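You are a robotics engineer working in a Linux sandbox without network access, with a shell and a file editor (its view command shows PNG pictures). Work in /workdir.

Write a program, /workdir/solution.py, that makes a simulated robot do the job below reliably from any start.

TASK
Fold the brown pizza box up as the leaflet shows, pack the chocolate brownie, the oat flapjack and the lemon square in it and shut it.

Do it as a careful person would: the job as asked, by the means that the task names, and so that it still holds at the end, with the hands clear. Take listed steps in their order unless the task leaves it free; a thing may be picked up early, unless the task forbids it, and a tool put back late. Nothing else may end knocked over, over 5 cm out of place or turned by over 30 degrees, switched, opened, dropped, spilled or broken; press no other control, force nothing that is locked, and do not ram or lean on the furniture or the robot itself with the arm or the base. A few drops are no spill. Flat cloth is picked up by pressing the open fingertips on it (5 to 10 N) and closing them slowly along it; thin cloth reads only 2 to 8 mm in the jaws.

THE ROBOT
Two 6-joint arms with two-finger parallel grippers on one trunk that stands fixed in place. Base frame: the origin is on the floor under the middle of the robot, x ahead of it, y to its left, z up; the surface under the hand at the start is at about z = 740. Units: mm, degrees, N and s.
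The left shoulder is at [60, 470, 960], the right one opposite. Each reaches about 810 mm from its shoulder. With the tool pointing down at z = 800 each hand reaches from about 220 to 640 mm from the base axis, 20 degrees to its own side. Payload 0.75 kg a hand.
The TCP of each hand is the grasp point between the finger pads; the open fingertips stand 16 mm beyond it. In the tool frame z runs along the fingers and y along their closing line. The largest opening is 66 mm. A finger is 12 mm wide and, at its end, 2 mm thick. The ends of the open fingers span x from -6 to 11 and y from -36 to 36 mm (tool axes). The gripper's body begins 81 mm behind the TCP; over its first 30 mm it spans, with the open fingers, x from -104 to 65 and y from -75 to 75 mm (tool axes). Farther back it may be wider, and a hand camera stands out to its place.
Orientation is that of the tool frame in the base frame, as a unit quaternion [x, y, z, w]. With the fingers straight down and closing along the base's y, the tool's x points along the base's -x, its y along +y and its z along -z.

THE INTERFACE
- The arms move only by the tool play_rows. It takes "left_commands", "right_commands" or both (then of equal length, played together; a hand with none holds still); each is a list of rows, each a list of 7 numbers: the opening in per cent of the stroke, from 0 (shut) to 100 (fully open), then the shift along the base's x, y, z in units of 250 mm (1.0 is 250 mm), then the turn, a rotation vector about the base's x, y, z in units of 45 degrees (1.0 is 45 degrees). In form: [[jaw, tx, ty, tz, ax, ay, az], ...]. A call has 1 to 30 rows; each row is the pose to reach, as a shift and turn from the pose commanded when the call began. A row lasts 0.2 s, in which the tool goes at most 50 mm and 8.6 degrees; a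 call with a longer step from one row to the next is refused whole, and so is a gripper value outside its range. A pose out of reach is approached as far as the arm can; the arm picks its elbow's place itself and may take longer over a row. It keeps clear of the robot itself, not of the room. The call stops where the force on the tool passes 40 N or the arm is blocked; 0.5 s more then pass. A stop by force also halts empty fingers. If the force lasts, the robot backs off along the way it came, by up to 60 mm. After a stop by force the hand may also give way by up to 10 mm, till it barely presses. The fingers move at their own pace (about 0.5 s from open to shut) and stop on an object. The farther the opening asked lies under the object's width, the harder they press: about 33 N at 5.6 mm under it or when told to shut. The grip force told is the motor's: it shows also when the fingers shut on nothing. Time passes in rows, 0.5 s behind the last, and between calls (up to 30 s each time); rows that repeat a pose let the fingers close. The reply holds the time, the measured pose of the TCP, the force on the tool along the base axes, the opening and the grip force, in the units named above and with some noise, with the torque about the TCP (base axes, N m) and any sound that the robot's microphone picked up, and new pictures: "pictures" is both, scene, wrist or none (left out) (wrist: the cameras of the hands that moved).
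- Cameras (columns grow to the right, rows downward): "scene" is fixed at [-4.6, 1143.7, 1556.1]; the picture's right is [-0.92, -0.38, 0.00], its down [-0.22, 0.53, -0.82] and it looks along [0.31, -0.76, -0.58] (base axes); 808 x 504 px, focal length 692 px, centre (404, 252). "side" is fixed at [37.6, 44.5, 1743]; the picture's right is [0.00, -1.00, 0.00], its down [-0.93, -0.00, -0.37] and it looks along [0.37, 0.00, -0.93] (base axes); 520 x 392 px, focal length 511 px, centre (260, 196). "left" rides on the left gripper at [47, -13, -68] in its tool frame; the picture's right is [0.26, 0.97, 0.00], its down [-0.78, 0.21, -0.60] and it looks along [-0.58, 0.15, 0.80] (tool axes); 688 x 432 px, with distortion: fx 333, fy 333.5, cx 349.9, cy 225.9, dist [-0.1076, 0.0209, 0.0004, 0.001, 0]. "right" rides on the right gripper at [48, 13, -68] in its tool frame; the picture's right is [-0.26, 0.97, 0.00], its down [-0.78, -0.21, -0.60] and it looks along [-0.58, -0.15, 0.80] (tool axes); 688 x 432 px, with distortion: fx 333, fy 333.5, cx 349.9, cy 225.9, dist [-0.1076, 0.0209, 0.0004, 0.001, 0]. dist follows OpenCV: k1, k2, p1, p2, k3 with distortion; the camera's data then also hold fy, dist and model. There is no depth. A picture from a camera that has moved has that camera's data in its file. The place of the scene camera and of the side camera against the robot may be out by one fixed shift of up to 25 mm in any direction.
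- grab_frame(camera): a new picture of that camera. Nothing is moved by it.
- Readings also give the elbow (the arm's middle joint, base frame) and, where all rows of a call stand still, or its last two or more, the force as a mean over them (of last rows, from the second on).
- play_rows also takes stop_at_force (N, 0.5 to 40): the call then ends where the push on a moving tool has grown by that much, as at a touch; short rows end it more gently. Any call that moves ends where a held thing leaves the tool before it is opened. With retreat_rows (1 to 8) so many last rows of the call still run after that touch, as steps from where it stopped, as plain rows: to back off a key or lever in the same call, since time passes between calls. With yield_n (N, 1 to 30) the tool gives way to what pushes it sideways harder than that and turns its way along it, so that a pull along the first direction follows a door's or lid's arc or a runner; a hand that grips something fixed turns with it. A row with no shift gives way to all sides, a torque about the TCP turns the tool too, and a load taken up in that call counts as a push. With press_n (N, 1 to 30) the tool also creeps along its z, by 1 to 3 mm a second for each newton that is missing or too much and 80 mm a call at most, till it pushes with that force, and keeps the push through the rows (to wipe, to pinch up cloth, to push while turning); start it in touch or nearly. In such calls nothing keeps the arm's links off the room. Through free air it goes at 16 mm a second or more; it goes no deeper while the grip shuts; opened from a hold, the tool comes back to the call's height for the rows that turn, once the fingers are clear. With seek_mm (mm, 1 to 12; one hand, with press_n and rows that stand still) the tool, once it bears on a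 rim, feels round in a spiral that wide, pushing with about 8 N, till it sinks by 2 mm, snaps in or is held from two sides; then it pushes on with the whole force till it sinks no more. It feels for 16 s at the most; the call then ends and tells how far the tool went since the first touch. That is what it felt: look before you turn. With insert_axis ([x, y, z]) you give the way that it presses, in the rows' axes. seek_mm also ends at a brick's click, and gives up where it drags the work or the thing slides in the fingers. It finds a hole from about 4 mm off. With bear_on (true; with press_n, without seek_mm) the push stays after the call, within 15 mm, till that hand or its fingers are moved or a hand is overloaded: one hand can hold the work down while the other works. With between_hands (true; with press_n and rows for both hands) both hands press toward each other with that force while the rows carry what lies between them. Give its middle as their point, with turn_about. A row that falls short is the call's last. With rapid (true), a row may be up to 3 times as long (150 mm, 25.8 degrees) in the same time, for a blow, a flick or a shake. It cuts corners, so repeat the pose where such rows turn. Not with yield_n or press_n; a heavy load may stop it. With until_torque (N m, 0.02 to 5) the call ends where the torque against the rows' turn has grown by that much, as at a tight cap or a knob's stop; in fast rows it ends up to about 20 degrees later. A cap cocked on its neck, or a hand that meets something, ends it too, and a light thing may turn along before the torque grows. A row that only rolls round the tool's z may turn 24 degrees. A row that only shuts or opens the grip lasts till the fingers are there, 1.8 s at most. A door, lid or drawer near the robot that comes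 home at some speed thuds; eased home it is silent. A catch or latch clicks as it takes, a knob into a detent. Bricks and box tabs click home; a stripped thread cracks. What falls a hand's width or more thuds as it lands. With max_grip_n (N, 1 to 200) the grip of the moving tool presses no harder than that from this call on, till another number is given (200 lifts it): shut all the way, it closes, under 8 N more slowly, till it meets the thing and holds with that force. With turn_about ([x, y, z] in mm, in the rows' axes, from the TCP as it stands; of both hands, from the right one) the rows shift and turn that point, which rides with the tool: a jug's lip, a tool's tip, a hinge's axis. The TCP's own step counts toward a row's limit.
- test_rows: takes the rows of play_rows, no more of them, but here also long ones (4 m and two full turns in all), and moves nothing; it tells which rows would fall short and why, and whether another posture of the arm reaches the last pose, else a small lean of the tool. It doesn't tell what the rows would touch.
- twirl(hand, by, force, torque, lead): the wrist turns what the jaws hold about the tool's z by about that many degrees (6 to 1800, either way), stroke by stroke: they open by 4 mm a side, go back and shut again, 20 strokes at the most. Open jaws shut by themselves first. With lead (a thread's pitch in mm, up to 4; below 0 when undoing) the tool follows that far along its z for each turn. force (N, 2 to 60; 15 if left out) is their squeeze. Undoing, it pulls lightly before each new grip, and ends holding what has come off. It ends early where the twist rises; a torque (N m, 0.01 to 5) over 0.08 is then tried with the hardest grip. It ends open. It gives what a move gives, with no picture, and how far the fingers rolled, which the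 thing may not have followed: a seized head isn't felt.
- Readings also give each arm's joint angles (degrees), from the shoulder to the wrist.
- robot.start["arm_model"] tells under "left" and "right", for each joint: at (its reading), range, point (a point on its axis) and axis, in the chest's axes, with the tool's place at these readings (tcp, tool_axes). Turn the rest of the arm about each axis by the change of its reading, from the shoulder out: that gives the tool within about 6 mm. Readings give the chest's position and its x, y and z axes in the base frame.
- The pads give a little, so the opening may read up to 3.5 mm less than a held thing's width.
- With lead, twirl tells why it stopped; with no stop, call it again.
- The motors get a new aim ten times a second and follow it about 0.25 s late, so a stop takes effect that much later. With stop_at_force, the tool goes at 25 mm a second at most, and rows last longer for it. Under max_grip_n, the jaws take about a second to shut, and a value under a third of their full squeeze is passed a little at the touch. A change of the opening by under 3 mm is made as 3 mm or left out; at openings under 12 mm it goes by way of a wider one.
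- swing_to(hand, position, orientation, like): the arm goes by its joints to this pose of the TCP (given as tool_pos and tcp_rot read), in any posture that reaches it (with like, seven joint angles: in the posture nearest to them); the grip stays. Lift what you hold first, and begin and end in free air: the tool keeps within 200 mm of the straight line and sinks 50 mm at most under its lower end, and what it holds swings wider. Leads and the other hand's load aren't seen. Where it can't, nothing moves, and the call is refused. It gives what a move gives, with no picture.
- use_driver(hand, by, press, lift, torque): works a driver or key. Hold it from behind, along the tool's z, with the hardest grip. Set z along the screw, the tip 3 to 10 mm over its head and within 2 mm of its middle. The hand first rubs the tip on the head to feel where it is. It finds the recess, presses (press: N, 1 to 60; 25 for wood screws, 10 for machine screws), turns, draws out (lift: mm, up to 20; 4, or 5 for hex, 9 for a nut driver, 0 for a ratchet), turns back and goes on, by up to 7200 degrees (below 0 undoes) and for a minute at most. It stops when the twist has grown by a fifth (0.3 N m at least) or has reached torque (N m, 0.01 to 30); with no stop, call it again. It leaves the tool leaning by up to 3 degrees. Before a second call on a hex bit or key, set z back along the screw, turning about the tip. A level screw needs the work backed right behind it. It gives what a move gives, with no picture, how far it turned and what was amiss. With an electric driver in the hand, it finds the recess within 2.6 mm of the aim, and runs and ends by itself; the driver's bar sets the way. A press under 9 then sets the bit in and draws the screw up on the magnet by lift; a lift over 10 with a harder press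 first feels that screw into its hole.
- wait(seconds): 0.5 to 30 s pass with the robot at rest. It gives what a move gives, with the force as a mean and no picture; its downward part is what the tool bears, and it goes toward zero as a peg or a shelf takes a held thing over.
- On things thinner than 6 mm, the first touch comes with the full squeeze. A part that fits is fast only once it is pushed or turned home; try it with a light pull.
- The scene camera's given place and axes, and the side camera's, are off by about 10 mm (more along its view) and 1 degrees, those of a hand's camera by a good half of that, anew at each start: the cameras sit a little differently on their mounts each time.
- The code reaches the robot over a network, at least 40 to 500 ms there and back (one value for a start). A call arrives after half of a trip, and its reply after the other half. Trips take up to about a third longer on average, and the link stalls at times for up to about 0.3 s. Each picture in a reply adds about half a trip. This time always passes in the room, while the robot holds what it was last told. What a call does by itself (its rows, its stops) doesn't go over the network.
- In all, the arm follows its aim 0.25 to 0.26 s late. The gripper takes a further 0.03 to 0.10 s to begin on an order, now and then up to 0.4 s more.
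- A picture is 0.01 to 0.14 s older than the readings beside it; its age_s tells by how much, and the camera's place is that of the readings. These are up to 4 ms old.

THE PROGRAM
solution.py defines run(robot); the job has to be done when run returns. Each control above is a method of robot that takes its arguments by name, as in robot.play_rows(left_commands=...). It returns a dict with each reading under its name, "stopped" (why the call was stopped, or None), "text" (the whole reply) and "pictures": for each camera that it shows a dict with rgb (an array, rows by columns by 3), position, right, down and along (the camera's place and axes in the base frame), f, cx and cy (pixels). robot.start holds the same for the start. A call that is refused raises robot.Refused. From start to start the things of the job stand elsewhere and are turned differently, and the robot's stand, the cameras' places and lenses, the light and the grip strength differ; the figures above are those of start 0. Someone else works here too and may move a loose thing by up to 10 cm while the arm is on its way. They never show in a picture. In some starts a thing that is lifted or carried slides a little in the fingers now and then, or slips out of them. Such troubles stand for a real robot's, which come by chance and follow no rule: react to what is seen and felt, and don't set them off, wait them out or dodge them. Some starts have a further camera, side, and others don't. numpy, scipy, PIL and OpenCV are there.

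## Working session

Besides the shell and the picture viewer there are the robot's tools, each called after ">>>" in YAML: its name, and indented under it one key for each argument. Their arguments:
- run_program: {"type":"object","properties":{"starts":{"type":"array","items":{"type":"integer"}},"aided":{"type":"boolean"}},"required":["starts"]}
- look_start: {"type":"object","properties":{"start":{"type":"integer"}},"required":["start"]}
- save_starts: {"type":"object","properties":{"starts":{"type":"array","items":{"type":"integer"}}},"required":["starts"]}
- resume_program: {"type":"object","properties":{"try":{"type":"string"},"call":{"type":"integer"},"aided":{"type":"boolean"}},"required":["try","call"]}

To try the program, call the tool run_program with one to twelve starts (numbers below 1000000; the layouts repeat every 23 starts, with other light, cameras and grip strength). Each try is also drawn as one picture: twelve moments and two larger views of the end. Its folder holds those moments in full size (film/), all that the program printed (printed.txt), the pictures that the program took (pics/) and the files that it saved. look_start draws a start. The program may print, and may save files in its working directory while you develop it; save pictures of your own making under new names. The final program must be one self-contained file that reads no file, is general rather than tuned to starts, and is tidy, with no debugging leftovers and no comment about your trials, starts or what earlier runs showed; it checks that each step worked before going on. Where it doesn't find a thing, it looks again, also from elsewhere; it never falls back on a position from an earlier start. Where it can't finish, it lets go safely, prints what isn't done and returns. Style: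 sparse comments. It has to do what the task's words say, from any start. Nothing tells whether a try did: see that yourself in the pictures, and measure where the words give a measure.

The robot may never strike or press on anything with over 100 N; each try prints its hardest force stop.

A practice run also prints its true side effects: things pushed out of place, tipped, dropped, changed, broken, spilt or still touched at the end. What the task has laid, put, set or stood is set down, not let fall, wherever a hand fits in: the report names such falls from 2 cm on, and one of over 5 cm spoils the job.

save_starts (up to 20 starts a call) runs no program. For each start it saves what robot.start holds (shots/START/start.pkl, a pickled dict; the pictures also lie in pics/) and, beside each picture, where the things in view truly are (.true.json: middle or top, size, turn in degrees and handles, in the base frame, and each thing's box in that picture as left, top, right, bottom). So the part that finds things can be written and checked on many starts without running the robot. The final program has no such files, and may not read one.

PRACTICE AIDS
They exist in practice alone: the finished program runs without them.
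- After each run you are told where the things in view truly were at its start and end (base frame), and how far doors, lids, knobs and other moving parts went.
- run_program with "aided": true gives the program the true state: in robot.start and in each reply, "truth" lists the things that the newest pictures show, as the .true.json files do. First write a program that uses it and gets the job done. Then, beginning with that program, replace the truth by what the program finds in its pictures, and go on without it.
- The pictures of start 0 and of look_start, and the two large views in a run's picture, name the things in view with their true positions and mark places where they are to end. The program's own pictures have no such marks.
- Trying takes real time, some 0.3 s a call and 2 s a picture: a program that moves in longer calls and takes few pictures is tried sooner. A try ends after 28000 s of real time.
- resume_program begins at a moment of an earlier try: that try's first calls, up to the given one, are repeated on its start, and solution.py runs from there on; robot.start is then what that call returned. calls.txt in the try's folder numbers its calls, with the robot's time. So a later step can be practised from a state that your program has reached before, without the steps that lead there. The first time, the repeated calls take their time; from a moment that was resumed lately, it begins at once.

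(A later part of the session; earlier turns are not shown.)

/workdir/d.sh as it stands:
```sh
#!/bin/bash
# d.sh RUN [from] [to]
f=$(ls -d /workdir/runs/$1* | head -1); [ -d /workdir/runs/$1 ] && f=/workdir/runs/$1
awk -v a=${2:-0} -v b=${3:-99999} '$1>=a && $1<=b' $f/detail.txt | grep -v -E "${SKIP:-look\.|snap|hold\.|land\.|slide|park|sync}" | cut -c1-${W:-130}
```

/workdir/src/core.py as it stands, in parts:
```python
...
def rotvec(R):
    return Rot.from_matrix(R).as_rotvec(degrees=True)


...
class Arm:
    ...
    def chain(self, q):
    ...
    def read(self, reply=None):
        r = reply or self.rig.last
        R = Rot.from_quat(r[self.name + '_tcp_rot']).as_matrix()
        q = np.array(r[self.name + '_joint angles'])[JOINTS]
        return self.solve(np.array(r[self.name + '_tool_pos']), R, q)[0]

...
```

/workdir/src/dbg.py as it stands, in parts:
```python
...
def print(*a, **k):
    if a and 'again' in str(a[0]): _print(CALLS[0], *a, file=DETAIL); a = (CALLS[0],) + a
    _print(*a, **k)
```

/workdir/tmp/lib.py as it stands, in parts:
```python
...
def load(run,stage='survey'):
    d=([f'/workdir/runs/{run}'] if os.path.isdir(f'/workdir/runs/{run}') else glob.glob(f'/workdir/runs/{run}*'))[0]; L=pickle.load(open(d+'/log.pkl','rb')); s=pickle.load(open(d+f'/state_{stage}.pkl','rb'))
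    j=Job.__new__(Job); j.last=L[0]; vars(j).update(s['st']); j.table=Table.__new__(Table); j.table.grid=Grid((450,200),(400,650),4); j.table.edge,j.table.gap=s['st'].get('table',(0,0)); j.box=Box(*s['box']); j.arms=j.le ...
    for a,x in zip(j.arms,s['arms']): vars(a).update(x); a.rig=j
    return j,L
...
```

```bash
cd /workdir; free -g | head -2; ls runs/094_start6 2>/dev/null; SKIP='snap|hold\.|park|sync|look\.gaze|stroke.land|stroke.rock|slide|withdraw|hover' W=110 ./d.sh 094_start2 118 225 | grep -v 'l\[ *[-0-9]* *[-0-9]* *11[0-9]\]'
```

```text
               total        used        free      shared  buff/cache   available
Mem:               3           0           3           0           0           3
detail.txt
pics
printed.txt
solution.py
121 see2 True 430,228,-1 
123 see1 True 431,227,-1 
125 land.touch.move l[105  20   1] F[-1  1 18] w65/0
126 fold.stroke.move l[103  20   2] F[13 -5  8] w59/7 T 429,229,-1
127 stroke.roll.move l[103  20   2] F[ 9 -3 10] w59/7 RS=2
128 fold.stroke.move l[103  20   2] F[ 1  1 30] w59/7
129 fold.stroke.grip l[103  20   2] F[-6  4 30] w59/12
130 stroke.roll.move l[84 22  7] F[ 0 -1  7] w10/0 T 431,230,0 RS=8
133 see1 None 431,227,-1 RS=0(8)
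135 see2 True 432,229,-0 RS=8(8)
138 land.touch.move l[105  20   1] F[ 7 -2 19] w66/0 T 430,230,0
139 fold.stroke.move l[103  20   2] F[ 5 -2 28] w59/10
140 fold.stroke.grip l[103  20   2] F[ 7 -1 26] w59/10
141 stroke.roll.move l[94 22 18] F[ 9 -3 11] w45/9 T 420,231,0 RS=42
144 see1 None 432,229,-0 RS=8(18)
146 see2 True 424,229,0 RS=17(18)
149 land.touch.move l[102  20   2] F[-4  2 19] w64/0
151 fold.stroke.move l[100  20   2] F[ 8 -4 30] w58/9 T 422,231,0
152 fold.stroke.grip l[100  20   2] F[ 3 -1 29] w58/15
153 stroke.roll.move l[95 21 18] F[ 4 -1 13] w39/15 T 415,232,0 RS=63
156 see1 None 424,229,0 RS=17(29)
158 see2 True 419,230,-0 RS=29(29)
161 land.touch.move l[99 21  1] F[-9  4 20] w65/0
163 fold.stroke.move l[95 21  2] F[ 6 -1 32] w54/8 T 417,231,0 RS=34
164 fold.stroke.grip l[88 20  2] F[ 0 -1  0] w44/4 T 413,231,0 RS=46
164 STOP fold.stroke.grip l[88 20  2] F[ 0 -1  0] w44/4 stopped in row 4 (left hand): the force on the tool pa
165 stroke.grip.restore r[ -77 -610  268] F[1 1 1] w66/0 T 401,231,0 LS=80 RS=30
165 the left hand was stopped: stopped in row 4 (left hand): the force on the tool passed its limit at 43 N (t
176 see2 True 403,231,-1 RS=31(30)
178 see1 True 404,230,-0 
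180 land.touch.move l[98 20  2] F[-8  4 20] w65/0
182 fold.stroke.move l[93 20  1] F[ 4 -1 31] w53/8 T 402,231,0 RS=38
183 fold.stroke.grip l[87 19  1] F[-10   4  36] w38/13 T 403,231,0 RS=58
184 stroke.roll.move l[86 19  2] F[ 3 -1  0] w34/3 T 399,231,-1 RS=56
184 STOP stroke.roll.move l[86 19  2] F[ 3 -1  0] w34/3 stopped in row 1 (left hand): the force on the tool pa
185 roll.move.restore r[ -62 -608  262] F[ 0 -1 -2] w66/0 T 386,231,-1 RS=36
185 the left hand was stopped: stopped in row 1 (left hand): the force on the tool passed its limit at 40 N (t
196 see2 True 388,231,-1 RS=32(31)
206 see2 True 429,230,-0 
208 see1 True 431,229,-0 
210 land.touch.move l[99 20  1] F[-8  3 20] w66/0
211 fold.stroke.move l[94 20  1] F[-2  1 30] w53/8 T 430,231,0 RS=38
212 fold.stroke.grip l[89 20  1] F[-6  2 36] w37/11 T 430,230,0 RS=58
213 stroke.roll.move l[80 19 17] F[ 4 -2 -3] w2/20 T 429,231,-1 z4 t3 RS=122
215 fold.stroke.move l[117  13 145] F[ 4 -1 -5] w66/0
216 see1 None 431,229,-0 RS=32(62)
218 see2 True 424,229,-2 RS=62(62)
219 fold.peek.go l[121  17 148] F[-11   4  -1] w66/0
220 fold.sweep.move l[115  14  45] F[ 2 -1  3] w66/0
221 fold.sweep.move l[85 13 43] F[10 -5 -5] w66/0
222 sweep.touch.move l[76 17 22] F[-3  2  2] w66/0
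223 sweep.rock.move l[48 19 22] F[ 2 -1  3] w22/0 T 409,232,-3
224 fold.sweep.wait
225 sweep.rock.move l[85 14 39] F[-7  4  1] w66/0
```

```bash
cd /workdir; SKIP='xxx' W=200 ./d.sh 094_start2 212 217; python3 - <<'EOF'
import pickle
L=pickle.load(open('/workdir/runs/094_start2/log.pkl','rb'))
for r in L:
    if r.get('n') in (213,214) and 'text' in r: print(r['n'],r['text'][:900]); print({k:v for k,v in r.items() if k not in('text','pictures','truth') and not k.startswith(('left_','right_','chest'))})
EOF
```

```text
212 fold.stroke.grip l[89 20  1] F[-6  2 36] w37/11 T 430,230,0 RS=58
213 stroke.roll.move l[80 19 17] F[ 4 -2 -3] w2/20 T 429,231,-1 z4 t3 RS=122
214 stroke.rock.move l[122  13  33] F[-9  4  1] w66/0 T 421,230,-2 RS=62
215 fold.stroke.move l[117  13 145] F[ 4 -1 -5] w66/0
216 view.snap.grip l[117  12 146] F[ 6 -2 -3] w66/0
216 see1 None 431,229,-0 RS=32(62)
217 look.gaze.go l[-16  56 239] F[ 8 -4  2] w66/0
213 t: 549.6
left_tool_pos: [498.6, 240.4, 770.7]
left_tcp_rot: [0.671, 0.665, 0.227, 0.235]
left_force: [3.6, -2.1, -3.2]
left_wrist_torque: [-0.12, 0.22, -0.04]
left_grip_width: 2.3
left_grasp_force: 19.7
left_joint angles: [35.7, 34.2, 0.0, 111.1, -85.3, 20.6, 24.1]
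left_elbow: [237.0, 343.2, 1175.0]
right_tool_pos: [334.6, -372.2, 1019.6]
right_tcp_rot: [-0.155, 0.988, 0.023, -0.011]
right_force: [0.4, 0.4, 0.0]
right_wrist_torque: [0.03, 0.01, 0.0]
right_grip_width: 66.1
right_grasp_force: 0.0
right_joint angles: [17.6, -11.6, 0.0, 110.6, 2.8, 81.9, -0.6]
right_elbow: [57.9, -470.9, 1265.9]
left joints allow a turn about the tool's z of: [200.0, -150.0]
chest position: [0.0, 0.0, 959.8]
chest axes: [[1.0, 0.0, 0.0], [0.0, 1.0, 0.0], [0.0, 0.0, 1.0]]
stops so far: 2, the hardest at 43 N
{'stopped': None, 't': 549.6, "left joints allow a turn about the tool's z of": [200.0, -150.0], 'stops so far': '2, the hardest at 43 N', 'n': 213, 'who': ['stroke', 'roll', 'move']}
214 t: 553.1
left_tool_pos: [549.2, 239.3, 788.2]
left_tcp_rot: [0.703, 0.711, 0.017, 0.012]
left_force: [-9.4, 3.8, 1.1]
left_wrist_torque: [0.0, -0.15, -0.02]
left_grip_width: 65.7
left_grasp_force: 0.1
left_joint angles: [25.8, 48.1, 0.0, 67.2, -1.7, 62.7, -62.9]
left_elbow: [297.0, 355.9, 1116.0]
right_tool_pos: [334.6, -372.2, 1019.6]
right_tcp_rot: [-0.155, 0.988, 0.023, -0.011]
right_force: [0.2, 0.1, -0.4]
right_wrist_torque: [-0.02, 0.02, 0.02]
right_grip_width: 66.1
right_grasp_force: 0.1
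right_joint angles: [17.7, -11.6, 0.0, 110.6, 2.8, 81.9, -0.6]
right_elbow: [57.9, -470.9, 1265.9]
left joints allow a turn about the tool's z of: [110.0, -230.0]
chest position: [0.0, 0.0, 959.8]
chest axes: [[1.0, 0.0, 0.0], [0.0, 1.0, 0.0], [0.0, 0.0, 1.0]]
stops so far: 2, the hardest at 43 N
{'stopped': None, 't': 553.1, "left joints allow a turn about the tool's z of": [110.0, -230.0], 'stops so far': '2, the hardest at 43 N', 'n': 214, 'who': ['stroke', 'rock', 'move']}
```

```bash
cd /workdir; cat > tmp/q.py <<'EOF'
exec(open('/workdir/tmp/lib.py').read())
j,L=load(sys.argv[1]); a,b=int(sys.argv[2]),int(sys.argv[3])
for r in L:
    if 'follow' in r and a<=r['n']<=b:
        arm=getattr(j,r['follow']); print(r['n'],r['who'][-2:],'q',r['q'].round(),'aim',arm.chain(r['q'])[0].round(),'read-aim',(arm.chain(r['read'])[0]-arm.chain(r['q'])[0]).round(1),(r['read']-r['q']).round(1),'lead',r['lead'].round(1))
EOF
python3 tmp/q.py 094_start2 211 221;  python3 tmp/q.py 094_start2 430 436; sed -n 211,217p runs/094_start2/calls.txt; grep -n "" runs/094_start2/printed.txt | tail -3 | cut -c1-200
```

```text
211 ['stroke', 'move'] q [ 25.  49.  72.   1.  61. -66.] aim [523. 246. 757.] read-aim [-0.5  0.1 -0.3] [-0.   0.  -0.   0.2  0.1 -0. ] lead [ 0.1  2.1  0.8  0.1 -0.3  0. ]
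213 ['roll', 'move'] q [ 35.  35. 111. -90.  21.  29.] aim [505. 245. 767.] read-aim [-6.3 -0.1  2.6] [ 0.  -1.2  0.4  6.9 -1.  -6.8] lead [ 0.1  1.4  1.   0.5 -0.5  0.2]
214 ['rock', 'move'] q [ 25.  50.  69.  -0.  61. -65.] aim [541. 245. 759.] read-aim [ 8.6 -6.4 29.7] [ 0.1 -2.4 -1.5  0.4  1.8 -0. ] lead [-0.1 -0.2 -0.8  0.2  0.2 -0.2]
215 ['stroke', 'move'] q [ 25.  39.  67.  -0.  74. -65.] aim [533. 246. 874.] read-aim [11.1 -7.  27.5] [ 0.  -0.  -5.3  0.4  3.4 -0.2] lead [ 0.1 -1.7 -0.9  0.2  0.2  0.2]
217 ['gaze', 'go'] q [ 28.   4. 103.   0.  68. -21.] aim [402. 291. 966.] read-aim [10.3 -7.4 28.6] [ 0.8  0.  -5.6 -1.1  4.   1.1] lead [ 0.1 -1.1 -0.1  0.2 -0.2  0.2]
219 ['peek', 'go'] q [ 25.  39.  67.  -0.  74. -65.] aim [533. 246. 874.] read-aim [ 9.5 -6.4 29.7] [ 0.1 -0.7 -4.6  0.2  3.2  0.1] lead [-0.1 -0.2 -0.9  0.   0.2 -0.2]
220 ['sweep', 'move'] q [ 27.  44.  78.  -2.  54. -64.] aim [525. 242. 771.] read-aim [ 8.9 -6.  29.2] [-0.  -2.4 -1.7  0.5  2.  -0.3] lead [ 0.1 -0.2 -0.1 -0.2 -0.2  0.2]
221 ['sweep', 'move'] q [ 28.  40.  87.  -2.  49. -63.] aim [495. 244. 771.] read-aim [ 9.3 -7.  27.4] [ 0.1 -2.2 -2.1  0.5  2.4 -0.7] lead [ 0.1 -1.6 -0.  -0.2 -0.2  0.2]
431 ['rock', 'move'] q [ 30.  35.  99.  -8.  37. -55.] aim [471. 251. 765.] read-aim [ 9.7 -5.8 29.8] [-0.1 -3.  -1.5  0.9  2.4 -1.5] lead [-0.1 -0.2 -0.7  0.2  0.2 -0.2]
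432 ['leave', 'move'] q [ 28.  28.  87.  -0.  65. -63.] aim [471. 251. 873.] read-aim [10.2 -7.9 27.2] [ 0.1 -0.9 -4.   0.3  3.  -0.2] lead [-0.1 -1.5 -0.8  0.2  0.2 -0.2]
434 ['gaze', 'go'] q [ 29.  -1. 109.   0.  67. -21.] aim [374. 298. 966.] read-aim [10.  -8.8 28.7] [ 1.   0.1 -5.7 -1.   4.2  1.1] lead [ 0.1 -0.9 -0.1  0.2  0.2  0.2]
436 ['peek', 'go'] q [ 28.  28.  87.  -0.  65. -63.] aim [471. 251. 873.] read-aim [ 9.5 -7.4 29.7] [ 0.1 -1.5 -3.6  0.4  2.8 -0.1] lead [-0.1 -0.2 -0.8  0.  -0.2 -0.2]
211 543.8 s play_rows
212 545.6 s play_rows
213 549.6 s play_rows
214 553.1 s play_rows
215 555.8 s play_rows
216 557.0 s play_rows
217 560.5 s play_rows
3:184 STOP stroke.roll.move l[86 19  2] F[ 3 -1  0] w34/3 stopped in row 1 (left hand): the force on the tool passed its limit at 40 N (the readings
4:185 the left hand was stopped: stopped in row 1 (left hand): the force on the tool passed its limit at 40 N (the readings are from after the stop); the commanded pose is now the measured one; trying
5:436 TROUBLE the right side does not come up ['persist', 'sides', 'fold']
```

```bash
cd /workdir; cat > tmp/q2.py <<'EOF'
exec(open('/workdir/tmp/lib.py').read())
for run in sys.argv[1:]:
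  try: j,L=load(run)
  except Exception as e: print(run,'x'); continue
  F=[r for r in L if 'follow' in r]; out=[]
  for i,r in enumerate(F):
    arm=getattr(j,r['follow']); c,C=arm.chain(r['q']+r['lead'])[:2]; m,M=arm.chain(r['read'])[:2]; d=np.linalg.norm(m-c)
    nxt=next((s for s in F[i+1:] if s['follow']==r['follow'] and s['who'][-1]=='go'),None)
    e=np.linalg.norm(arm.chain(nxt['read'])[0]-arm.chain(nxt['q'])[0]) if nxt else 0
    if d>27 and r['who'][-1]!='go' and len(out)<12: out.append(f"{r['n']}:{r['who'][-2]} d{d:.1f} a{np.linalg.norm(rotvec(M@C.T)):.1f} e{e:.0f}")
  G=[np.linalg.norm(getattr(j,r['follow']).chain(r['read'])[0]-getattr(j,r['follow']).chain(r['q'])[0]) for r in F if r['who'][-1]=='go']
  print(run,'go err',np.percentile(G,[50,95,100]),out)
EOF
python3 tmp/q2.py 094_start{1,2,4,11,12,18,20,22} 092
```

```text
094_start1 go err [2.25 4.56 7.35] ['149:stroke d29.1 a3.1 e2', '238:hold d39.0 a4.4 e4', '258:unhold d30.7 a2.3 e4', '259:unhold d34.3 a3.0 e4', '262:hold d34.0 a3.9 e3', '270:unhold d28.2 a2.9 e3', '273:withdraw d28.4 a2.6 e3', '285:stroke d27.9 a2.9 e2', '339:front_wall d31.5 a3.2 e3', '340:front_wall d36.2 a3.6 e3']
094_start2 go err [ 4.34 32.39 32.9 ] ['128:stroke d31.0 a3.5 e2', '139:stroke d27.3 a3.0 e3', '220:sweep d28.6 a1.7 e31', '222:touch d29.2 a1.6 e31', '223:rock d31.1 a2.1 e31', '231:sweep d29.2 a1.7 e31', '233:touch d30.0 a2.0 e31', '234:rock d32.0 a2.1 e31', '242:sweep d29.7 a1.6 e31', '244:touch d29.4 a1.8 e31', '245:rock d31.4 a1.9 e31', '253:sweep d30.9 a1.8 e31']
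094_start4 go err [2.27 3.8  5.53] ['127:stroke d32.1 a3.4 e2', '211:hold d38.4 a4.3 e2', '230:unhold d31.9 a2.3 e2', '231:unhold d35.4 a3.1 e2', '234:hold d33.5 a3.9 e3', '242:unhold d27.1 a2.6 e3', '245:withdraw d28.2 a2.9 e3', '258:stroke d31.3 a3.3 e2', '277:front_wall d35.3 a3.4 e2', '278:front_wall d37.7 a3.6 e2', '330:roll d28.5 a2.9 e2', '332:roll d32.9 a3.0 e2']
094_start11 go err [2.36 4.04 6.21] ['128:stroke d30.1 a3.4 e3', '271:hold d36.9 a4.1 e3', '290:unhold d28.8 a2.1 e3', '291:unhold d34.4 a3.1 e3', '294:hold d32.7 a3.7 e5', '317:stroke d30.4 a3.5 e4', '327:stroke d29.9 a3.5 e4', '371:front_wall d35.8 a3.4 e4', '372:front_wall d29.7 a2.9 e4', '426:roll d46.0 a4.6 e4', '452:roll d27.8 a2.4 e2', '455:roll d29.5 a3.0 e2']
094_start12 go err [2.56 4.5  5.54] ['136:stroke d29.2 a2.9 e3', '193:hold d38.7 a4.3 e4', '212:unhold d29.7 a2.3 e4', '213:unhold d31.9 a3.3 e4', '216:hold d34.1 a3.7 e1', '224:unhold d29.2 a2.9 e1', '227:withdraw d27.7 a2.8 e1', '239:stroke d28.2 a3.1 e3', '250:stroke d28.1 a3.1 e3', '260:stroke d28.1 a3.1 e3', '279:front_wall d34.0 a3.5 e2', '280:front_wall d37.0 a3.4 e2']
094_start18 go err [2.66 4.74 6.42] ['121:stroke d30.3 a3.4 e3', '177:hold d40.2 a4.6 e5', '196:unhold d32.9 a3.0 e5', '197:unhold d33.5 a2.8 e5', '200:hold d33.4 a3.7 e3', '208:unhold d29.1 a3.0 e3', '211:withdraw d28.7 a3.0 e3', '223:stroke d28.5 a3.1 e3', '253:front_wall d35.8 a3.4 e4', '254:front_wall d37.3 a3.4 e4', '323:roll d28.0 a2.9 e1']
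094_start20 go err [ 2.57 28.68 45.02] ['145:stroke d29.2 a3.0 e4', '157:stroke d27.8 a3.2 e2', '203:hold d38.5 a4.2 e3', '224:unhold d29.9 a2.3 e3', '225:unhold d34.1 a2.9 e3', '228:hold d33.0 a3.8 e1', '236:unhold d28.2 a2.7 e1', '239:withdraw d27.5 a2.7 e1', '251:stroke d31.5 a3.5 e3', '261:stroke d28.7 a3.0 e3', '271:stroke d31.9 a3.3 e3', '309:front_wall d35.2 a3.3 e1']
094_start22 go err [2.35 4.1  5.65] ['134:stroke d28.1 a3.0 e3', '160:stroke d29.6 a3.1 e4', '173:stroke d31.5 a3.4 e3', '184:stroke d28.2 a3.4 e2', '293:hold d36.7 a3.6 e3', '312:unhold d28.3 a2.4 e3', '313:unhold d29.2 a2.4 e3', '316:hold d31.8 a3.6 e2', '339:stroke d30.9 a3.5 e4', '349:stroke d29.9 a3.2 e4', '360:stroke d29.0 a3.3 e4', '370:stroke d29.5 a3.3 e4']
092 go err [2.51 4.38 5.84] ['221:hold d37.3 a3.8 e4', '241:unhold d30.3 a2.7 e4', '242:unhold d29.2 a2.5 e4', '245:hold d32.6 a3.8 e2', '317:front_wall d35.3 a3.3 e4', '318:front_wall d37.8 a3.5 e4', '370:roll d31.2 a2.9 e3', '371:roll d30.0 a2.6 e3', '372:roll d34.5 a2.8 e3', '389:hold d29.0 a3.3 e3', '759:hold d35.4 a4.2 e3', '768:unhold d32.1 a2.9 e3']
```

```bash
cd /workdir; for a in "12 304 334" "18 278 303" "4 302 345"; do set -- $a; echo "-- $1"; SKIP='snap|hold\.|park|sync|look\.gaze|slide|withdraw|hover|see' W=150 ./d.sh 094_start$1 $2 $3 | sed 's/double_wall.roll.move//'; done
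```

```text
-- 12
304 == wall_top box 391,252,-3 LS=82 RS=76 FW=43 WT=52 IW=10(14) LFE=91 RFE=86 LBE=94(91) RBE=90
318 double_wall.roll.go r[  -1 -184   84] F[-7 -3  2] w44/0
319  r[   1 -139   25] F[-8 -5  5] w44/0 FW=51 WT=54
320  r[   3 -113   35] F[-9 -7  4] w44/0 FW=83 RFE=96
321  r[ -4 -93  46] F[-1 -2 -3] w44/0 WT=55 IW=16 RFE=98
322  r[ -7 -79  53] F[-7 -7  3] w44/1 FW=84 IW=17 RFE=100
323  r[ -5 -74  52] F[-11 -13   4] w44/2 RS=77 FW=92 WT=51 LFE=107 RFE=109
324  r[ -3 -70  48] F[-12 -14   7] w44/1 LS=81 RS=80 FW=94 WT=55 IW=22 LFE=119 RFE=115
325  r[ -2 -70  50] F[-13 -16  16] w40/1 T 406,136,11 LS=82 RS=82 WT=53 IW=32 RFE=116
326  r[ -2 -69  53] F[-16 -19  25] w37/2 LS=83 RS=83 WT=54 IW=35
327  r[  0 -67  54] F[-18 -19  29] w32/6 LS=84 RS=84 FW=92 WT=60 IW=29 LFE=120 RFE=117
328  r[  2 -67  54] F[ 0  5 28] w23/8 LS=86 RS=86 WT=72 IW=15 RFE=118
329  r[  3 -69  54] F[ 3  6 18] w14/1 LS=86 RS=87 WT=76 IW=12
330  r[  2 -64  53] F[-8 -5 28] w24/3 LS=90 RS=90 WT=84 IW=8 RFE=120
331  r[  7 -69  52] F[ 6  9 16] w0/24 T 406,137,11 LS=92 RS=92 FW=92 IW=12 LFE=121
332  r[  8 -68  53] F[-2 -2  1] w0/1 LS=90 RS=90 FW=88 WT=80 IW=19 LFE=112 RFE=114
332 STOP  r[  8 -68  53] F[-2 -2  1] w0/1 stopped in row 5 (right hand): the force on the tool passed its limit at 40 N (the read
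333 roll.move.restore l[ 2 25  3] F[ 5 -3 17] w0/2 LFE=111
333 the right hand was stopped: stopped in row 5 (right hand): the force on the tool passed its limit at 40 N (the readings are from after the stop); 
-- 18
278 == wall_top box 401,245,-2 LS=79 RS=80 FW=42 WT=48(51) IW=13 LFE=91 RFE=90 LBE=93 RBE=90
292 double_wall.roll.go r[  -2 -184   84] F[-7 -4  3] w44/0
293  r[  -1 -137   28] F[-10  -8   8] w44/1 FW=50 WT=57 IW=13
294  r[   0 -109   38] F[-9 -8  6] w44/0 FW=82 WT=62 LFE=95 RFE=94
295  r[ -4 -90  51] F[-3 -2 -2] w44/0 FW=79 WT=58 IW=15 LFE=91 RFE=91
296  r[ -7 -79  54] F[-10  -8   4] w44/1 FW=84 WT=53 IW=16 LFE=93
297  r[ -6 -73  53] F[-10 -12   5] w44/1 FW=93 WT=48 LFE=105 RFE=106
298  r[ -3 -70  50] F[-13 -15   7] w44/0 T 404,130,10 LS=81 WT=50 IW=27 LFE=107 RFE=108
299  r[ -3 -69  50] F[-14 -16  17] w40/0 LS=82 RS=82 WT=47 IW=42
300  r[ -2 -69  52] F[-20 -21  25] w38/4 LS=83 RS=83 IW=48
301  r[ -1 -67  53] F[ 9 12  5] w38/4 LS=85 RS=85 FW=91 WT=53 IW=43 RFE=106
301 STOP  r[ -1 -67  53] F[ 9 12  5] w38/4 stopped in row 4 (right hand): the force on the tool passed its limit at 40 N (the rea
302 roll.move.restore l[ 1 25  3] F[-1  1 21] w0/7 WT=55 IW=41
302 the right hand was stopped: stopped in row 4 (right hand): the force on the tool passed its limit at 40 N (the readings are from after the stop); 
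-- 4
302 == wall_top box 415,237,0 LS=84 RS=81 FW=39 WT=45(52) IW=20(14) LFE=91 RFE=88 LBE=92 RBE=90
316 double_wall.roll.go r[   0 -184   82] F[-9 -3  2] w44/0
317  r[   1 -137   27] F[-12  -7   5] w44/0 FW=46 WT=63 IW=16
318  r[   1 -111   37] F[-9 -8  6] w44/0 FW=74 WT=68
319  r[ -6 -91  49] F[-1 -2 -2] w44/0 FW=72 WT=64 IW=18
320  r[ -7 -80  53] F[-9 -9  3] w44/1 FW=81 WT=58
321  r[ -7 -73  54] F[-11 -12   5] w44/1 FW=91 WT=53 LFE=96 RFE=101
322  r[ -5 -70  46] F[-12 -12   4] w44/1 RS=84 WT=60 IW=22 LFE=104 RFE=103
323  r[ -3 -70  45] F[ -9 -11  11] w41/0 RS=85 WT=59 IW=37 LFE=102
324  r[ -6 -73  26] F[-6 -6  4] w38/1 LS=89 RS=89 FW=87 WT=86 IW=48 LFE=89 RFE=89
325  r[ -5 -75  19] F[-10 -13   5] w30/1 LS=90 RS=90 FW=88 WT=96 IW=52
326  r[ -4 -79  17] F[2 3 6] w22/14 IW=63
327  r[ -4 -79  17] F[7 9 0] w20/26 LS=89 FW=90 WT=87 IW=75
328  r[ -2 -79   9] F[-10 -11   4] w24/1 RS=89 FW=89 WT=84 IW=80
329  r[  0 -84   9] F[12 16 -3] w8/32 T 410,138,12 FW=90 WT=72 IW=108
330  r[  0 -84   8] F[-2 -1 25] w8/33
331  r[  2 -84  10] F[10 12 -4] w32/0 WT=79 IW=100
332  r[  0 -88  73] F[ 2  2 -5] w32/0
```

```bash
cd /workdir; for a in "094_start11 396 484" "092 342 380" "094_start22 452 476" ; do set -- $a; echo "-- $1"; SKIP='snap|hold\.|park|sync|look\.gaze|slide|withdraw|hover|latch|pinch' W=150 ./d.sh $1 $2 $3 | sed 's/double_wall.roll.move//'; done
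```

```text
-- 094_start11
396 see2 True 400,262,-3 FW=43(42) WT=43(48) IW=19(17)
396 == wall_top box 400,262,-3 LS=82 RS=84 FW=43 WT=43(48) IW=19 LFE=91 RFE=89 LBE=93(90) RBE=89
406 see2 True 383,151,10 
410 double_wall.roll.go r[   0 -182   84] F[-7 -5  4] w44/0
411  r[  -1 -136   28] F[-9 -8  7] w44/0 FW=50 WT=52 IW=18
412  r[  -1 -112   36] F[-9 -8  5] w44/0 FW=78 WT=59
413  r[ -6 -88  54] F[-3 -2  2] w44/0 FW=72 WT=57 IW=21
414  r[ -5 -78  54] F[ -9 -10   3] w44/0 FW=84 WT=53
415  r[ -4 -73  52] F[-10 -14   5] w45/2 FW=91 WT=51 LFE=97 RFE=97
416  r[ -4 -70  46] F[-10 -12   4] w44/1 WT=59 IW=24
417  r[ -4 -70  41] F[-4 -7  7] w41/0 WT=58 IW=45
418  r[ -6 -73  26] F[ -8 -13   5] w36/1 LS=90 RS=90 FW=90 WT=92 IW=40 LFE=92 RFE=92
419  r[ -5 -75  23] F[-5 -8  2] w30/2 FW=91 WT=97 IW=45
419 STOP  r[ -5 -75  23] F[-5 -8  2] w30/2 stopped in row 4 (right hand): the held thing left the tool; the commanded pose is now
420 roll.move.restore l[ 0 25  3] F[ 1 -1 15] w0/18
421  r[ -5 -75  24] F[-5 -8  0] w31/2 LFE=91 RFE=91
422  r[ -3 -79  22] F[0 2 4] w22/6 T 381,152,10 IW=59
423  r[ -3 -79  22] F[ 5 10 -6] w21/21 WT=96 IW=62 LFE=90 RFE=90
424  r[  3 -76  24] F[-3  0  6] w24/5 T 382,153,11 IW=56 LFE=91 RFE=91
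425  r[  4 -79  24] F[11 17 -5] w19/23 T 382,154,11 FW=89 IW=63 LFE=90 RFE=90
426  r[  4 -79  24] F[ 0  1 23] w19/23 WT=95 IW=65
427  r[  4 -74  30] F[ 7 13  0] w32/1 FW=87 WT=86 IW=51
428  r[  4 -81  90] F[ 5  7 -4] w32/0 LS=84 RS=84 FW=52 WT=57 IW=35 LFE=88 RFE=88
437 see2 True 385,153,11 FW=51(52) WT=57(57) IW=100(35)
441 double_wall.roll.go r[  -2 -184   83] F[-8 -5  3] w44/0
442  r[  -2 -136   26] F[-8 -5  4] w44/0
443  r[   2 -112   34] F[-10  -8   4] w44/0 FW=81
444  r[ -7 -89  46] F[-5 -4 -1] w44/0 FW=67 WT=59
445  r[ -8 -78  52] F[-10 -10   1] w44/1 FW=83 WT=57
446  r[ -7 -73  52] F[-13 -16   5] w45/2 FW=91 WT=54 LFE=99 RFE=99
447  r[ -6 -70  45] F[-11 -13   4] w44/1 LFE=96 RFE=96
448  r[ -6 -70  35] F[-11 -14   6] w40/2 LS=86 RS=86 WT=61 IW=52 LFE=95 RFE=95
449  r[ -8 -73  23] F[ -9 -13   4] w36/0 LS=89 RS=89 FW=87 WT=85 IW=53 LFE=89 RFE=89
450  r[ -6 -77  14] F[-4 -5  4] w32/1 FW=88 WT=91 IW=63
451  r[ -6 -78  12] F[0 3 6] w23/10 IW=71
452  r[ -6 -80  12] F[ 3  9 -3] w18/18 FW=90 WT=79 IW=88
453  r[ -2 -78  10] F[-6 -6  4] w24/1 T 382,155,11 FW=88 IW=83
454  r[ -1 -84  10] F[ 4  7 -2] w8/19 T 382,155,12 FW=90 WT=72 IW=109
455  r[ -1 -84   9] F[ 1  5 25] w8/20 WT=80 IW=101
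455 !! ['roll', 'move'] heard: click, click
456  r[  1 -83  12] F[-3 -5 -2] w32/0 IW=99
457  r[  0 -87  74] F[ 1  1 -6] w32/0
464 see2 False 385,154,11 FW=89(90) WT=104(80) IW=100(99)
466 see3 False 386,154,11 FW=89(90) WT=103(80) IW=100(99)
468 see3 True 385,154,11 FW=89(90) WT=105(80) IW=99(99)
484 see2 True 385,156,11 FW=90(89)
484 == double_wall box 385,156,11 LS=89 RS=89 FW=90 WT=90 IW=90 LFE=90 RFE=90 LBE=91 RBE=89
-- 092
342 see2 True 397,247,-2 FW=40(41) WT=47(52) IW=20(14)
342 == wall_top box 397,247,-2 LS=84 RS=85 FW=40 WT=47(52) IW=20(14) LFE=91 RFE=90 LBE=93 RBE=90
352 see2 True 400,142,10 WT=47(52) IW=20(14)
356 double_wall.roll.go r[  -2 -181   85] F[-7 -3  2] w44/0 T 400,145,11
357  r[  -1 -137   27] F[-10  -7   7] w44/0 FW=49 WT=58 IW=15
358  r[   0 -110   37] F[-10  -7   6] w44/0 FW=80 WT=63
359  r[ -6 -92  48] F[-3 -3 -1] w44/0 FW=74 WT=61 IW=19
360  r[ -8 -77  53] F[-10  -8   4] w44/1 T 399,145,11 FW=86 WT=57
361  r[ -6 -73  52] F[-12 -14   4] w44/2 FW=91 WT=54 LFE=99 RFE=96
362  r[ -5 -70  46] F[-10 -12   4] w44/1 WT=62 IW=21 RFE=97
363  r[ -5 -70  42] F[-6 -8  7] w41/0 RS=86 IW=38 LFE=97
364  r[ -9 -73  27] F[-3 -3  4] w36/1 LS=90 RS=90 FW=88 WT=96 IW=37 LFE=90 RFE=90
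365  r[ -8 -75  19] F[-3 -3  6] w31/1 WT=97 IW=50
366  r[ -7 -79  17] F[0 1 9] w22/13 WT=96 IW=64
367  r[ -7 -80  17] F[ 8 12 -2] w18/26 LS=89 RS=89 FW=90 WT=81 IW=84
368  r[ -3 -78  11] F[ -9 -10   4] w23/1 T 400,146,11 FW=88 WT=79
369  r[ -2 -83  10] F[11 17  0] w8/33 T 400,147,11 FW=90 WT=72 IW=108 LBE=90
370  r[ -1 -83  10] F[-12 -13  27] w8/33
371  r[  1 -86   7] F[ 0 -1 -4] w32/0 WT=80 IW=99
371 !! ['roll', 'move'] heard: click, click
372  r[  0 -88  71] F[ 2  3 -6] w32/0
379 see2 True 401,143,11 FW=90(90) WT=99(80) IW=114(99)
-- 094_start22
452 see2 True 387,254,-2 FW=41(41) WT=48(50) IW=16(15)
452 == wall_top box 387,254,-2 LS=80 RS=77 FW=41 WT=48 IW=16 LFE=91 RFE=88 LBE=94(91) RBE=90
462 see2 True 380,153,10 
466 double_wall.roll.go r[  -1 -186   84] F[-7 -5  2] w44/0
467  r[   0 -138   27] F[-8 -6  4] w44/0 FW=48 WT=60 IW=17
468  r[   0 -113   37] F[-9 -8  5] w44/0 FW=78 WT=62 RFE=95
469  r[ -6 -88  52] F[-9 -6  2] w44/0 FW=72 WT=60 IW=19 RFE=89
470  r[ -6 -82  53] F[-7 -7  4] w44/0 FW=82 WT=54 RFE=96
471  r[ -6 -74  54] F[-11 -14   4] w45/2 FW=93 WT=48 LFE=109 RFE=109
472  r[ -4 -70  48] F[-12 -14   7] w44/1 RS=80 WT=52 IW=24 LFE=115 RFE=113
473  r[ -3 -70  50] F[-17 -21  19] w40/0 T 377,149,10 LS=82 RS=82 WT=50 IW=35 LFE=114 RFE=114
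474  r[ -1 -68  52] F[-16 -21  25] w39/3 LS=83 RS=83 IW=39
475  r[  1 -70  54] F[-1 -2  2] w47/0 T 377,150,10 LS=84 RS=84 FW=92 WT=59 IW=32 LFE=115 RFE=115
475 STOP  r[  1 -70  54] F[-1 -2  2] w47/0 stopped in row 4 (right hand): the force on the tool passed its limit at 40 N (the rea
476 roll.move.restore l[ 1 25  3] F[-1 -1 18] w0/15 FW=90 WT=64 IW=28 LFE=113 RFE=113
476 the right hand was stopped: stopped in row 4 (right hand): the force on the tool passed its limit at 40 N (the readings are from after the stop); 
```

```bash
cd /workdir; SKIP='snap|hold\.|park|sync|look\.gaze|slide|withdraw|hover|stroke' W=150 ./d.sh 094_start20 290 400 | sed 's/double_wall.roll.move//'
```

```text
294 see1 True 393,249,1 IW=16(17)
296 land.touch.move l[ -21 -164    2] F[-4  7 20] w65/0
303 see1 True 393,252,1 IW=19(18)
307 front_wall.go r[  -3 -218   57] F[-6 -6  3] w0/24
308 front_wall.move r[   0 -201    2] F[-5 -6  4] w0/24
309 front_wall.move r[  -2 -173   29] F[ 2  1 -7] w0/24 FW=8 WT=10 IW=25
310 front_wall.move r[  -3 -155   56] F[-1 -2 -6] w0/24 FW=23 WT=14 IW=31
311 front_wall.move r[  -3 -123   81] F[ -8 -12   2] w0/24 FW=48 IW=32
312 front_wall.move r[ -3 -88  86] F[-10 -14   2] w0/24 FW=72
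312 the right hand cannot reach [398. 176. 836.]; trying again
324 see2 None 393,252,1 FW=0(36) WT=0(7)
324 see2 True 391,327,1 FW=39(36) WT=0(7)
324 == front_wall box 391,327,1 LS=82 RS=76 FW=39(36) IW=21 LFE=90 RFE=86 LBE=92 RBE=91
325 wall_top.fold_top.go l[  -1 -147  109] F[-5  6  1] w38/0
326 wall_top.fold_top.move l[   0 -126   30] F[ 0 -2  3] w38/0 T 387,362,1 FW=27 WT=4 IW=15
327 wall_top.fold_top.move l[   0 -124   30] F[-2  2  5] w2/33 T 385,350,2 FW=14 WT=17 IW=43 RFE=87
328 wall_top.fold_top.move l[  -1 -123   26] F[1 0 5] w2/33 T 386,339,1 FW=13 IW=102
329 wall_top.fold_top.wait T 385,339,1 WT=15 IW=105
330 wall_top.fold_top.move l[  -1 -124   36] F[-6  3  3] w2/32 T 382,344,3 FW=21 WT=8 IW=68 LBE=90
331 wall_top.fold_top.move l[   0 -123   36] F[-1  1 -1] w36/0 T 383,344,2 FW=23 IW=62
332 wall_top.fold_top.move l[  -1 -113  113] F[ 0  0 -6] w36/0
336 see2 True 385,342,2 FW=17(23) WT=52(7) IW=18(62)
336 == wall_top box 385,342,2 LS=83 RS=76 FW=17(23) WT=52(7) IW=18(62) LFE=91 RFE=86 LBE=92 RBE=91
346 see2 True 400,132,11 FW=18(24) WT=52(7) IW=18(62)
350 double_wall.roll.go r[   0 -183   84] F[-8 -2  2] w44/0
351  r[   3 -140   28] F[-10  -7   7] w44/0 FW=36 WT=11 IW=92
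352  r[   5 -113   39] F[-8 -7  6] w44/0 FW=63 WT=13 IW=94 RFE=102
353  r[ -3 -94  49] F[-3 -3 -4] w44/2 FW=61 WT=11 IW=88 RFE=88
354  r[ -3 -85  53] F[-8 -9  3] w44/1 FW=76 WT=9 IW=73
355  r[ -3 -75  53] F[ -6 -10   4] w44/2 FW=91 WT=6 IW=62 LFE=93 RFE=93
356  r[ -2 -71  47] F[ -8 -11   4] w44/1 RS=78 WT=8 IW=78 LFE=101 RFE=94
357  r[ -1 -71  45] F[-10 -10  10] w41/0 RS=80 WT=10 IW=89 LFE=99
358  r[ -1 -72  35] F[2 1 8] w37/5 RS=82 WT=15 IW=107 LFE=92 RFE=91
359  r[ -1 -75  30] F[-10 -11  13] w31/11 RS=84 WT=21 IW=115
360  r[  0 -80  27] F[-3 -3 14] w22/12 LS=86 RS=86 WT=34 IW=118 LFE=90
361  r[  0 -83  20] F[ 4  4 -1] w15/8 RS=87 WT=44 IW=123
362  r[  1 -80  14] F[ -9 -10   6] w21/3 WT=38
363  r[  1 -86   9] F[11 12 -1] w8/33 LS=87 WT=55 IW=124
364  r[  1 -86   9] F[-6 -7 25] w8/33 WT=59 IW=120
365  r[ -2 -82   7] F[ 2  3 -5] w33/1 FW=89 WT=45 IW=111 RFE=90
366  r[  0 -87  72] F[ 2  3 -5] w32/0 T 399,133,12 LS=85 RS=77 FW=52 WT=30 IW=72 LFE=89 RFE=85
373 see2 True 401,131,11 FW=44(52) WT=44(30) IW=118(72)
377 double_wall.roll.go r[   1 -185   83] F[-8 -4  2] w44/0
378  r[   1 -137   27] F[-7 -4  4] w44/0
379  r[   4 -113   35] F[-9 -7  3] w44/0 FW=81 WT=27 IW=65 RFE=100
380  r[ -9 -88  47] F[-1  1 -4] w44/0 FW=68 WT=29 IW=70 LFE=90 RFE=88
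381  r[ -9 -79  51] F[-10  -9   2] w44/1 FW=82 WT=26 IW=66 RFE=101
382  r[ -6 -73  51] F[-12 -12   4] w45/2 RS=78 FW=91 WT=25 IW=63 LFE=101 RFE=111
383  r[ -4 -69  46] F[-12 -12   5] w44/1 LFE=111 RFE=112
384  r[ -4 -68  47] F[-12 -13  13] w41/0 LS=82 RS=82 FW=93 WT=32 IW=60 LFE=121 RFE=116
385  r[ -3 -67  51] F[-17 -17  23] w39/6 T 399,134,12 LS=83 RS=83 IW=62
386  r[ -2 -67  52] F[-15 -14  29] w35/13 WT=26 IW=70
387  r[  2 -71  54] F[7 9 8] w22/3 T 400,139,12 LS=85 RS=84 FW=91 WT=27 IW=73 LFE=104 RFE=111 RBE=90
388  r[  3 -72  56] F[ 7  8 -2] w14/1 T 400,141,12 LFE=94 RFE=110
389  r[  7 -69  55] F[-5 -5  5] w23/0 T 400,143,12 RS=82 FW=88 WT=28 IW=72 LFE=91 RFE=105
390  r[  9 -73  58] F[11 11  2] w0/26 T 399,147,12 FW=83 WT=32 IW=70 RFE=99
391  r[  9 -74  57] F[ 2  0 24] w0/26 FW=81 WT=39 IW=64 RFE=97
392  r[ 11 -70  65] F[2 2 1] w32/0 RS=79 FW=62 WT=32 IW=72 RFE=85
393  r[  5 -74 115] F[ 3  1 -5] w32/0 RS=76 FW=53 WT=30
400 see2 True 406,119,12 FW=88(53) WT=102(30) IW=39(72)
```

```bash
cd /workdir; for r in 094_start{1,4,11,12,18,20,22} 092_start0; do echo "-- $r"; grep -E 'sweep.rock|sweep.touch|sweep.wait' runs/$r/detail.txt | grep -E 'LS=|RS=' | sed 's/ T [-0-9,]*//' | cut -c1-90 | awk '{$2="";printf "%s |", $0} END {print ""}' | sed 's/  */ /g' | cut -c1-420; grep -E '== (sides|ears|front_wall|wall_top)' runs/$r/detail.txt | awk '{printf "%s %s %s; ", $3,$6,$7} END {print ""}'; done
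```

```text
-- 094_start1
125 l[-54 20 11] F[-15 1 26] w23/4 LS=143 LFE=-18 LBE=-18 |126 LS=144 LFE=-23 LBE=-23 |127 l[-54 20 12] F[ 2 -1 4] w23/2 LS=141 LFE=-18 LBE=-18 |129 l[-69 21 13] F[ 8 0 -4] w66/0 LS=85 LFE=-10 LBE=-10 |224 l[55 21 12] F[ 1 -1 3] w22/2 RS=133 RFE=-1 RBE=-1 |226 l[54 22 12] F[ 6 -2 8] w22/2 RS=135 |228 l[76 18 14] F[-8 4 1] w66/0 RS=79 |
sides LS=86 RS=78; ears LS=86 RS=79; front_wall LS=86 RS=78; wall_top LS=86 RS=79; 
-- 094_start4
103 l[-57 20 13] F[-5 4 5] w20/3 LS=138 LFE=-8 LBE=-8 |105 l[-54 19 12] F[-5 3 17] w22/6 LS=140 LFE=-11 LBE=-11 |106 LS=142 LFE=-15 LBE=-15 |107 l[-71 17 14] F[ 5 -8 -5] w66/0 LS=84 LFE=0 LBE=0 |201 l[56 23 12] F[ 6 0 15] w20/6 RS=138 RFE=-4 RBE=-4 |202 RS=136 |203 l[75 20 9] F[-8 4 4] w66/0 RS=81 RFE=-1 RBE=-1 |
sides LS=83 RS=81; ears LS=85 RS=81; front_wall LS=85 RS=81; wall_top LS=84 RS=81; 
-- 094_start11
103 l[-60 20 12] F[-2 3 4] w23/2 LS=134 LFE=-1 LBE=-1 |105 l[-59 19 10] F[-2 -3 12] w22/0 LS=135 |107 l[-71 16 16] F[ 3 -9 -5] w66/0 LS=77 |216 l[-56 22 11] F[-14 5 24] w23/4 LS=140 LFE=-12 LBE=-12 |217 LS=142 LFE=-15 LBE=-15 |218 l[-55 21 11] F[ 2 -1 4] w22/3 LS=140 LFE=-10 LBE=-11 |220 l[-71 17 13] F[ 6 -4 -5] w66/0 LS=84 LFE=-0 LBE=-0 |243 l[57 24 11] F[1 0 3] w23/1 RS=127 RFE=-1 RBE=-1 |245 l[55 24 11] F[ 8 -3 7]
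sides LS=83 RS=84; ears LS=84 RS=84; front_wall LS=83 RS=84; wall_top LS=82 RS=84; 
-- 094_start12
115 l[-57 20 11] F[-17 7 28] w21/3 LS=139 LFE=-8 LBE=-8 |116 LS=140 LFE=-12 LBE=-12 |117 l[-74 19 10] F[ 7 -4 -4] w66/0 LS=84 LFE=0 LBE=0 |183 l[54 23 11] F[ 7 -1 13] w22/0 RS=131 RFE=-1 RBE=-1 |185 l[75 21 10] F[-6 4 4] w66/0 RS=76 |
sides LS=82 RS=76; ears LS=84 RS=76; front_wall LS=82 RS=76; wall_top LS=82 RS=76; 
-- 094_start18
100 l[-58 14 11] F[-6 10 24] w20/5 LS=139 LFE=-9 LBE=-9 |101 LS=136 LFE=-4 LBE=-4 |102 l[-76 15 10] F[ 2 -11 -5] w66/0 LS=79 LFE=-1 LBE=-1 |167 l[55 23 11] F[ 9 -3 10] w21/2 RS=134 |169 l[75 21 9] F[-8 5 8] w66/0 RS=80 |
sides LS=77 RS=81; ears LS=80 RS=81; front_wall LS=79 RS=80; wall_top LS=79 RS=80; 
-- 094_start20
113 l[-57 21 11] F[0 0 6] w22/0 LS=115 |115 l[-53 20 10] F[-7 2 19] w20/0 LS=116 |116 LS=114 |117 l[-71 19 13] F[ 7 -3 -6] w66/0 LS=68 |124 l[-56 20 10] F[-17 6 25] w21/5 LS=142 LFE=-14 LBE=-14 |125 LS=140 |126 l[-73 20 9] F[ 8 -3 -2] w66/0 LS=84 LFE=-6 LBE=-6 |192 l[56 24 10] F[ 8 -3 12] w20/2 RS=131 |193 RS=128 |194 l[76 22 9] F[-6 4 4] w66/0 RS=76 |
sides LS=83 RS=77; ears LS=85 RS=76; front_wall LS=82 RS=76; wall_top LS=83 RS=76; 
-- 094_start22
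113 l[-58 -1 11] F[-12 5 24] w22/0 LS=138 LFE=-8 LBE=-8 |115 l[-75 -1 9] F[ 3 -3 -2] w66/0 LS=80 LFE=-0 LBE=-0 |241 l[56 22 11] F[1 0 2] w20/2 RS=134 RFE=-1 RBE=-1 |243 l[55 24 11] F[ 7 -1 9] w22/0 RS=118 |245 l[75 17 13] F[-5 4 2] w66/0 RS=73 |255 l[56 23 11] F[-1 1 4] w22/0 RS=126 |257 l[55 24 11] F[ 6 -5 10] w21/0 RS=128 |259 l[76 18 13] F[-5 3 3] w66/0 RS=75 |269 l[56 25 11] F[-1 0 4] w22/0 RS=118 |271 l[53 25 10
sides LS=78 RS=77; ears LS=80 RS=77; front_wall LS=80 RS=76; wall_top LS=80 RS=77; 
-- 092_start0
142 l[-57 0 12] F[1 0 5] w20/3 LS=139 LFE=-10 LBE=-10 |144 l[-56 0 11] F[-11 2 20] w21/6 LS=140 LFE=-10 LBE=-10 |145 LS=143 LFE=-19 LBE=-19 |146 l[-70 -1 13] F[ 6 -2 -4] w66/0 LS=85 LFE=-6 LBE=-6 |203 l[54 26 12] F[ 8 0 11] w21/6 RS=138 RFE=-4 RBE=-4 |204 RS=141 RFE=-13 RBE=-13 |205 l[74 27 10] F[-7 2 4] w66/0 RS=84 RFE=0 RBE=0 |
sides LS=84 RS=85; ears LS=86 RS=85; front_wall LS=84 RS=85; wall_top LS=84 RS=85; 
```

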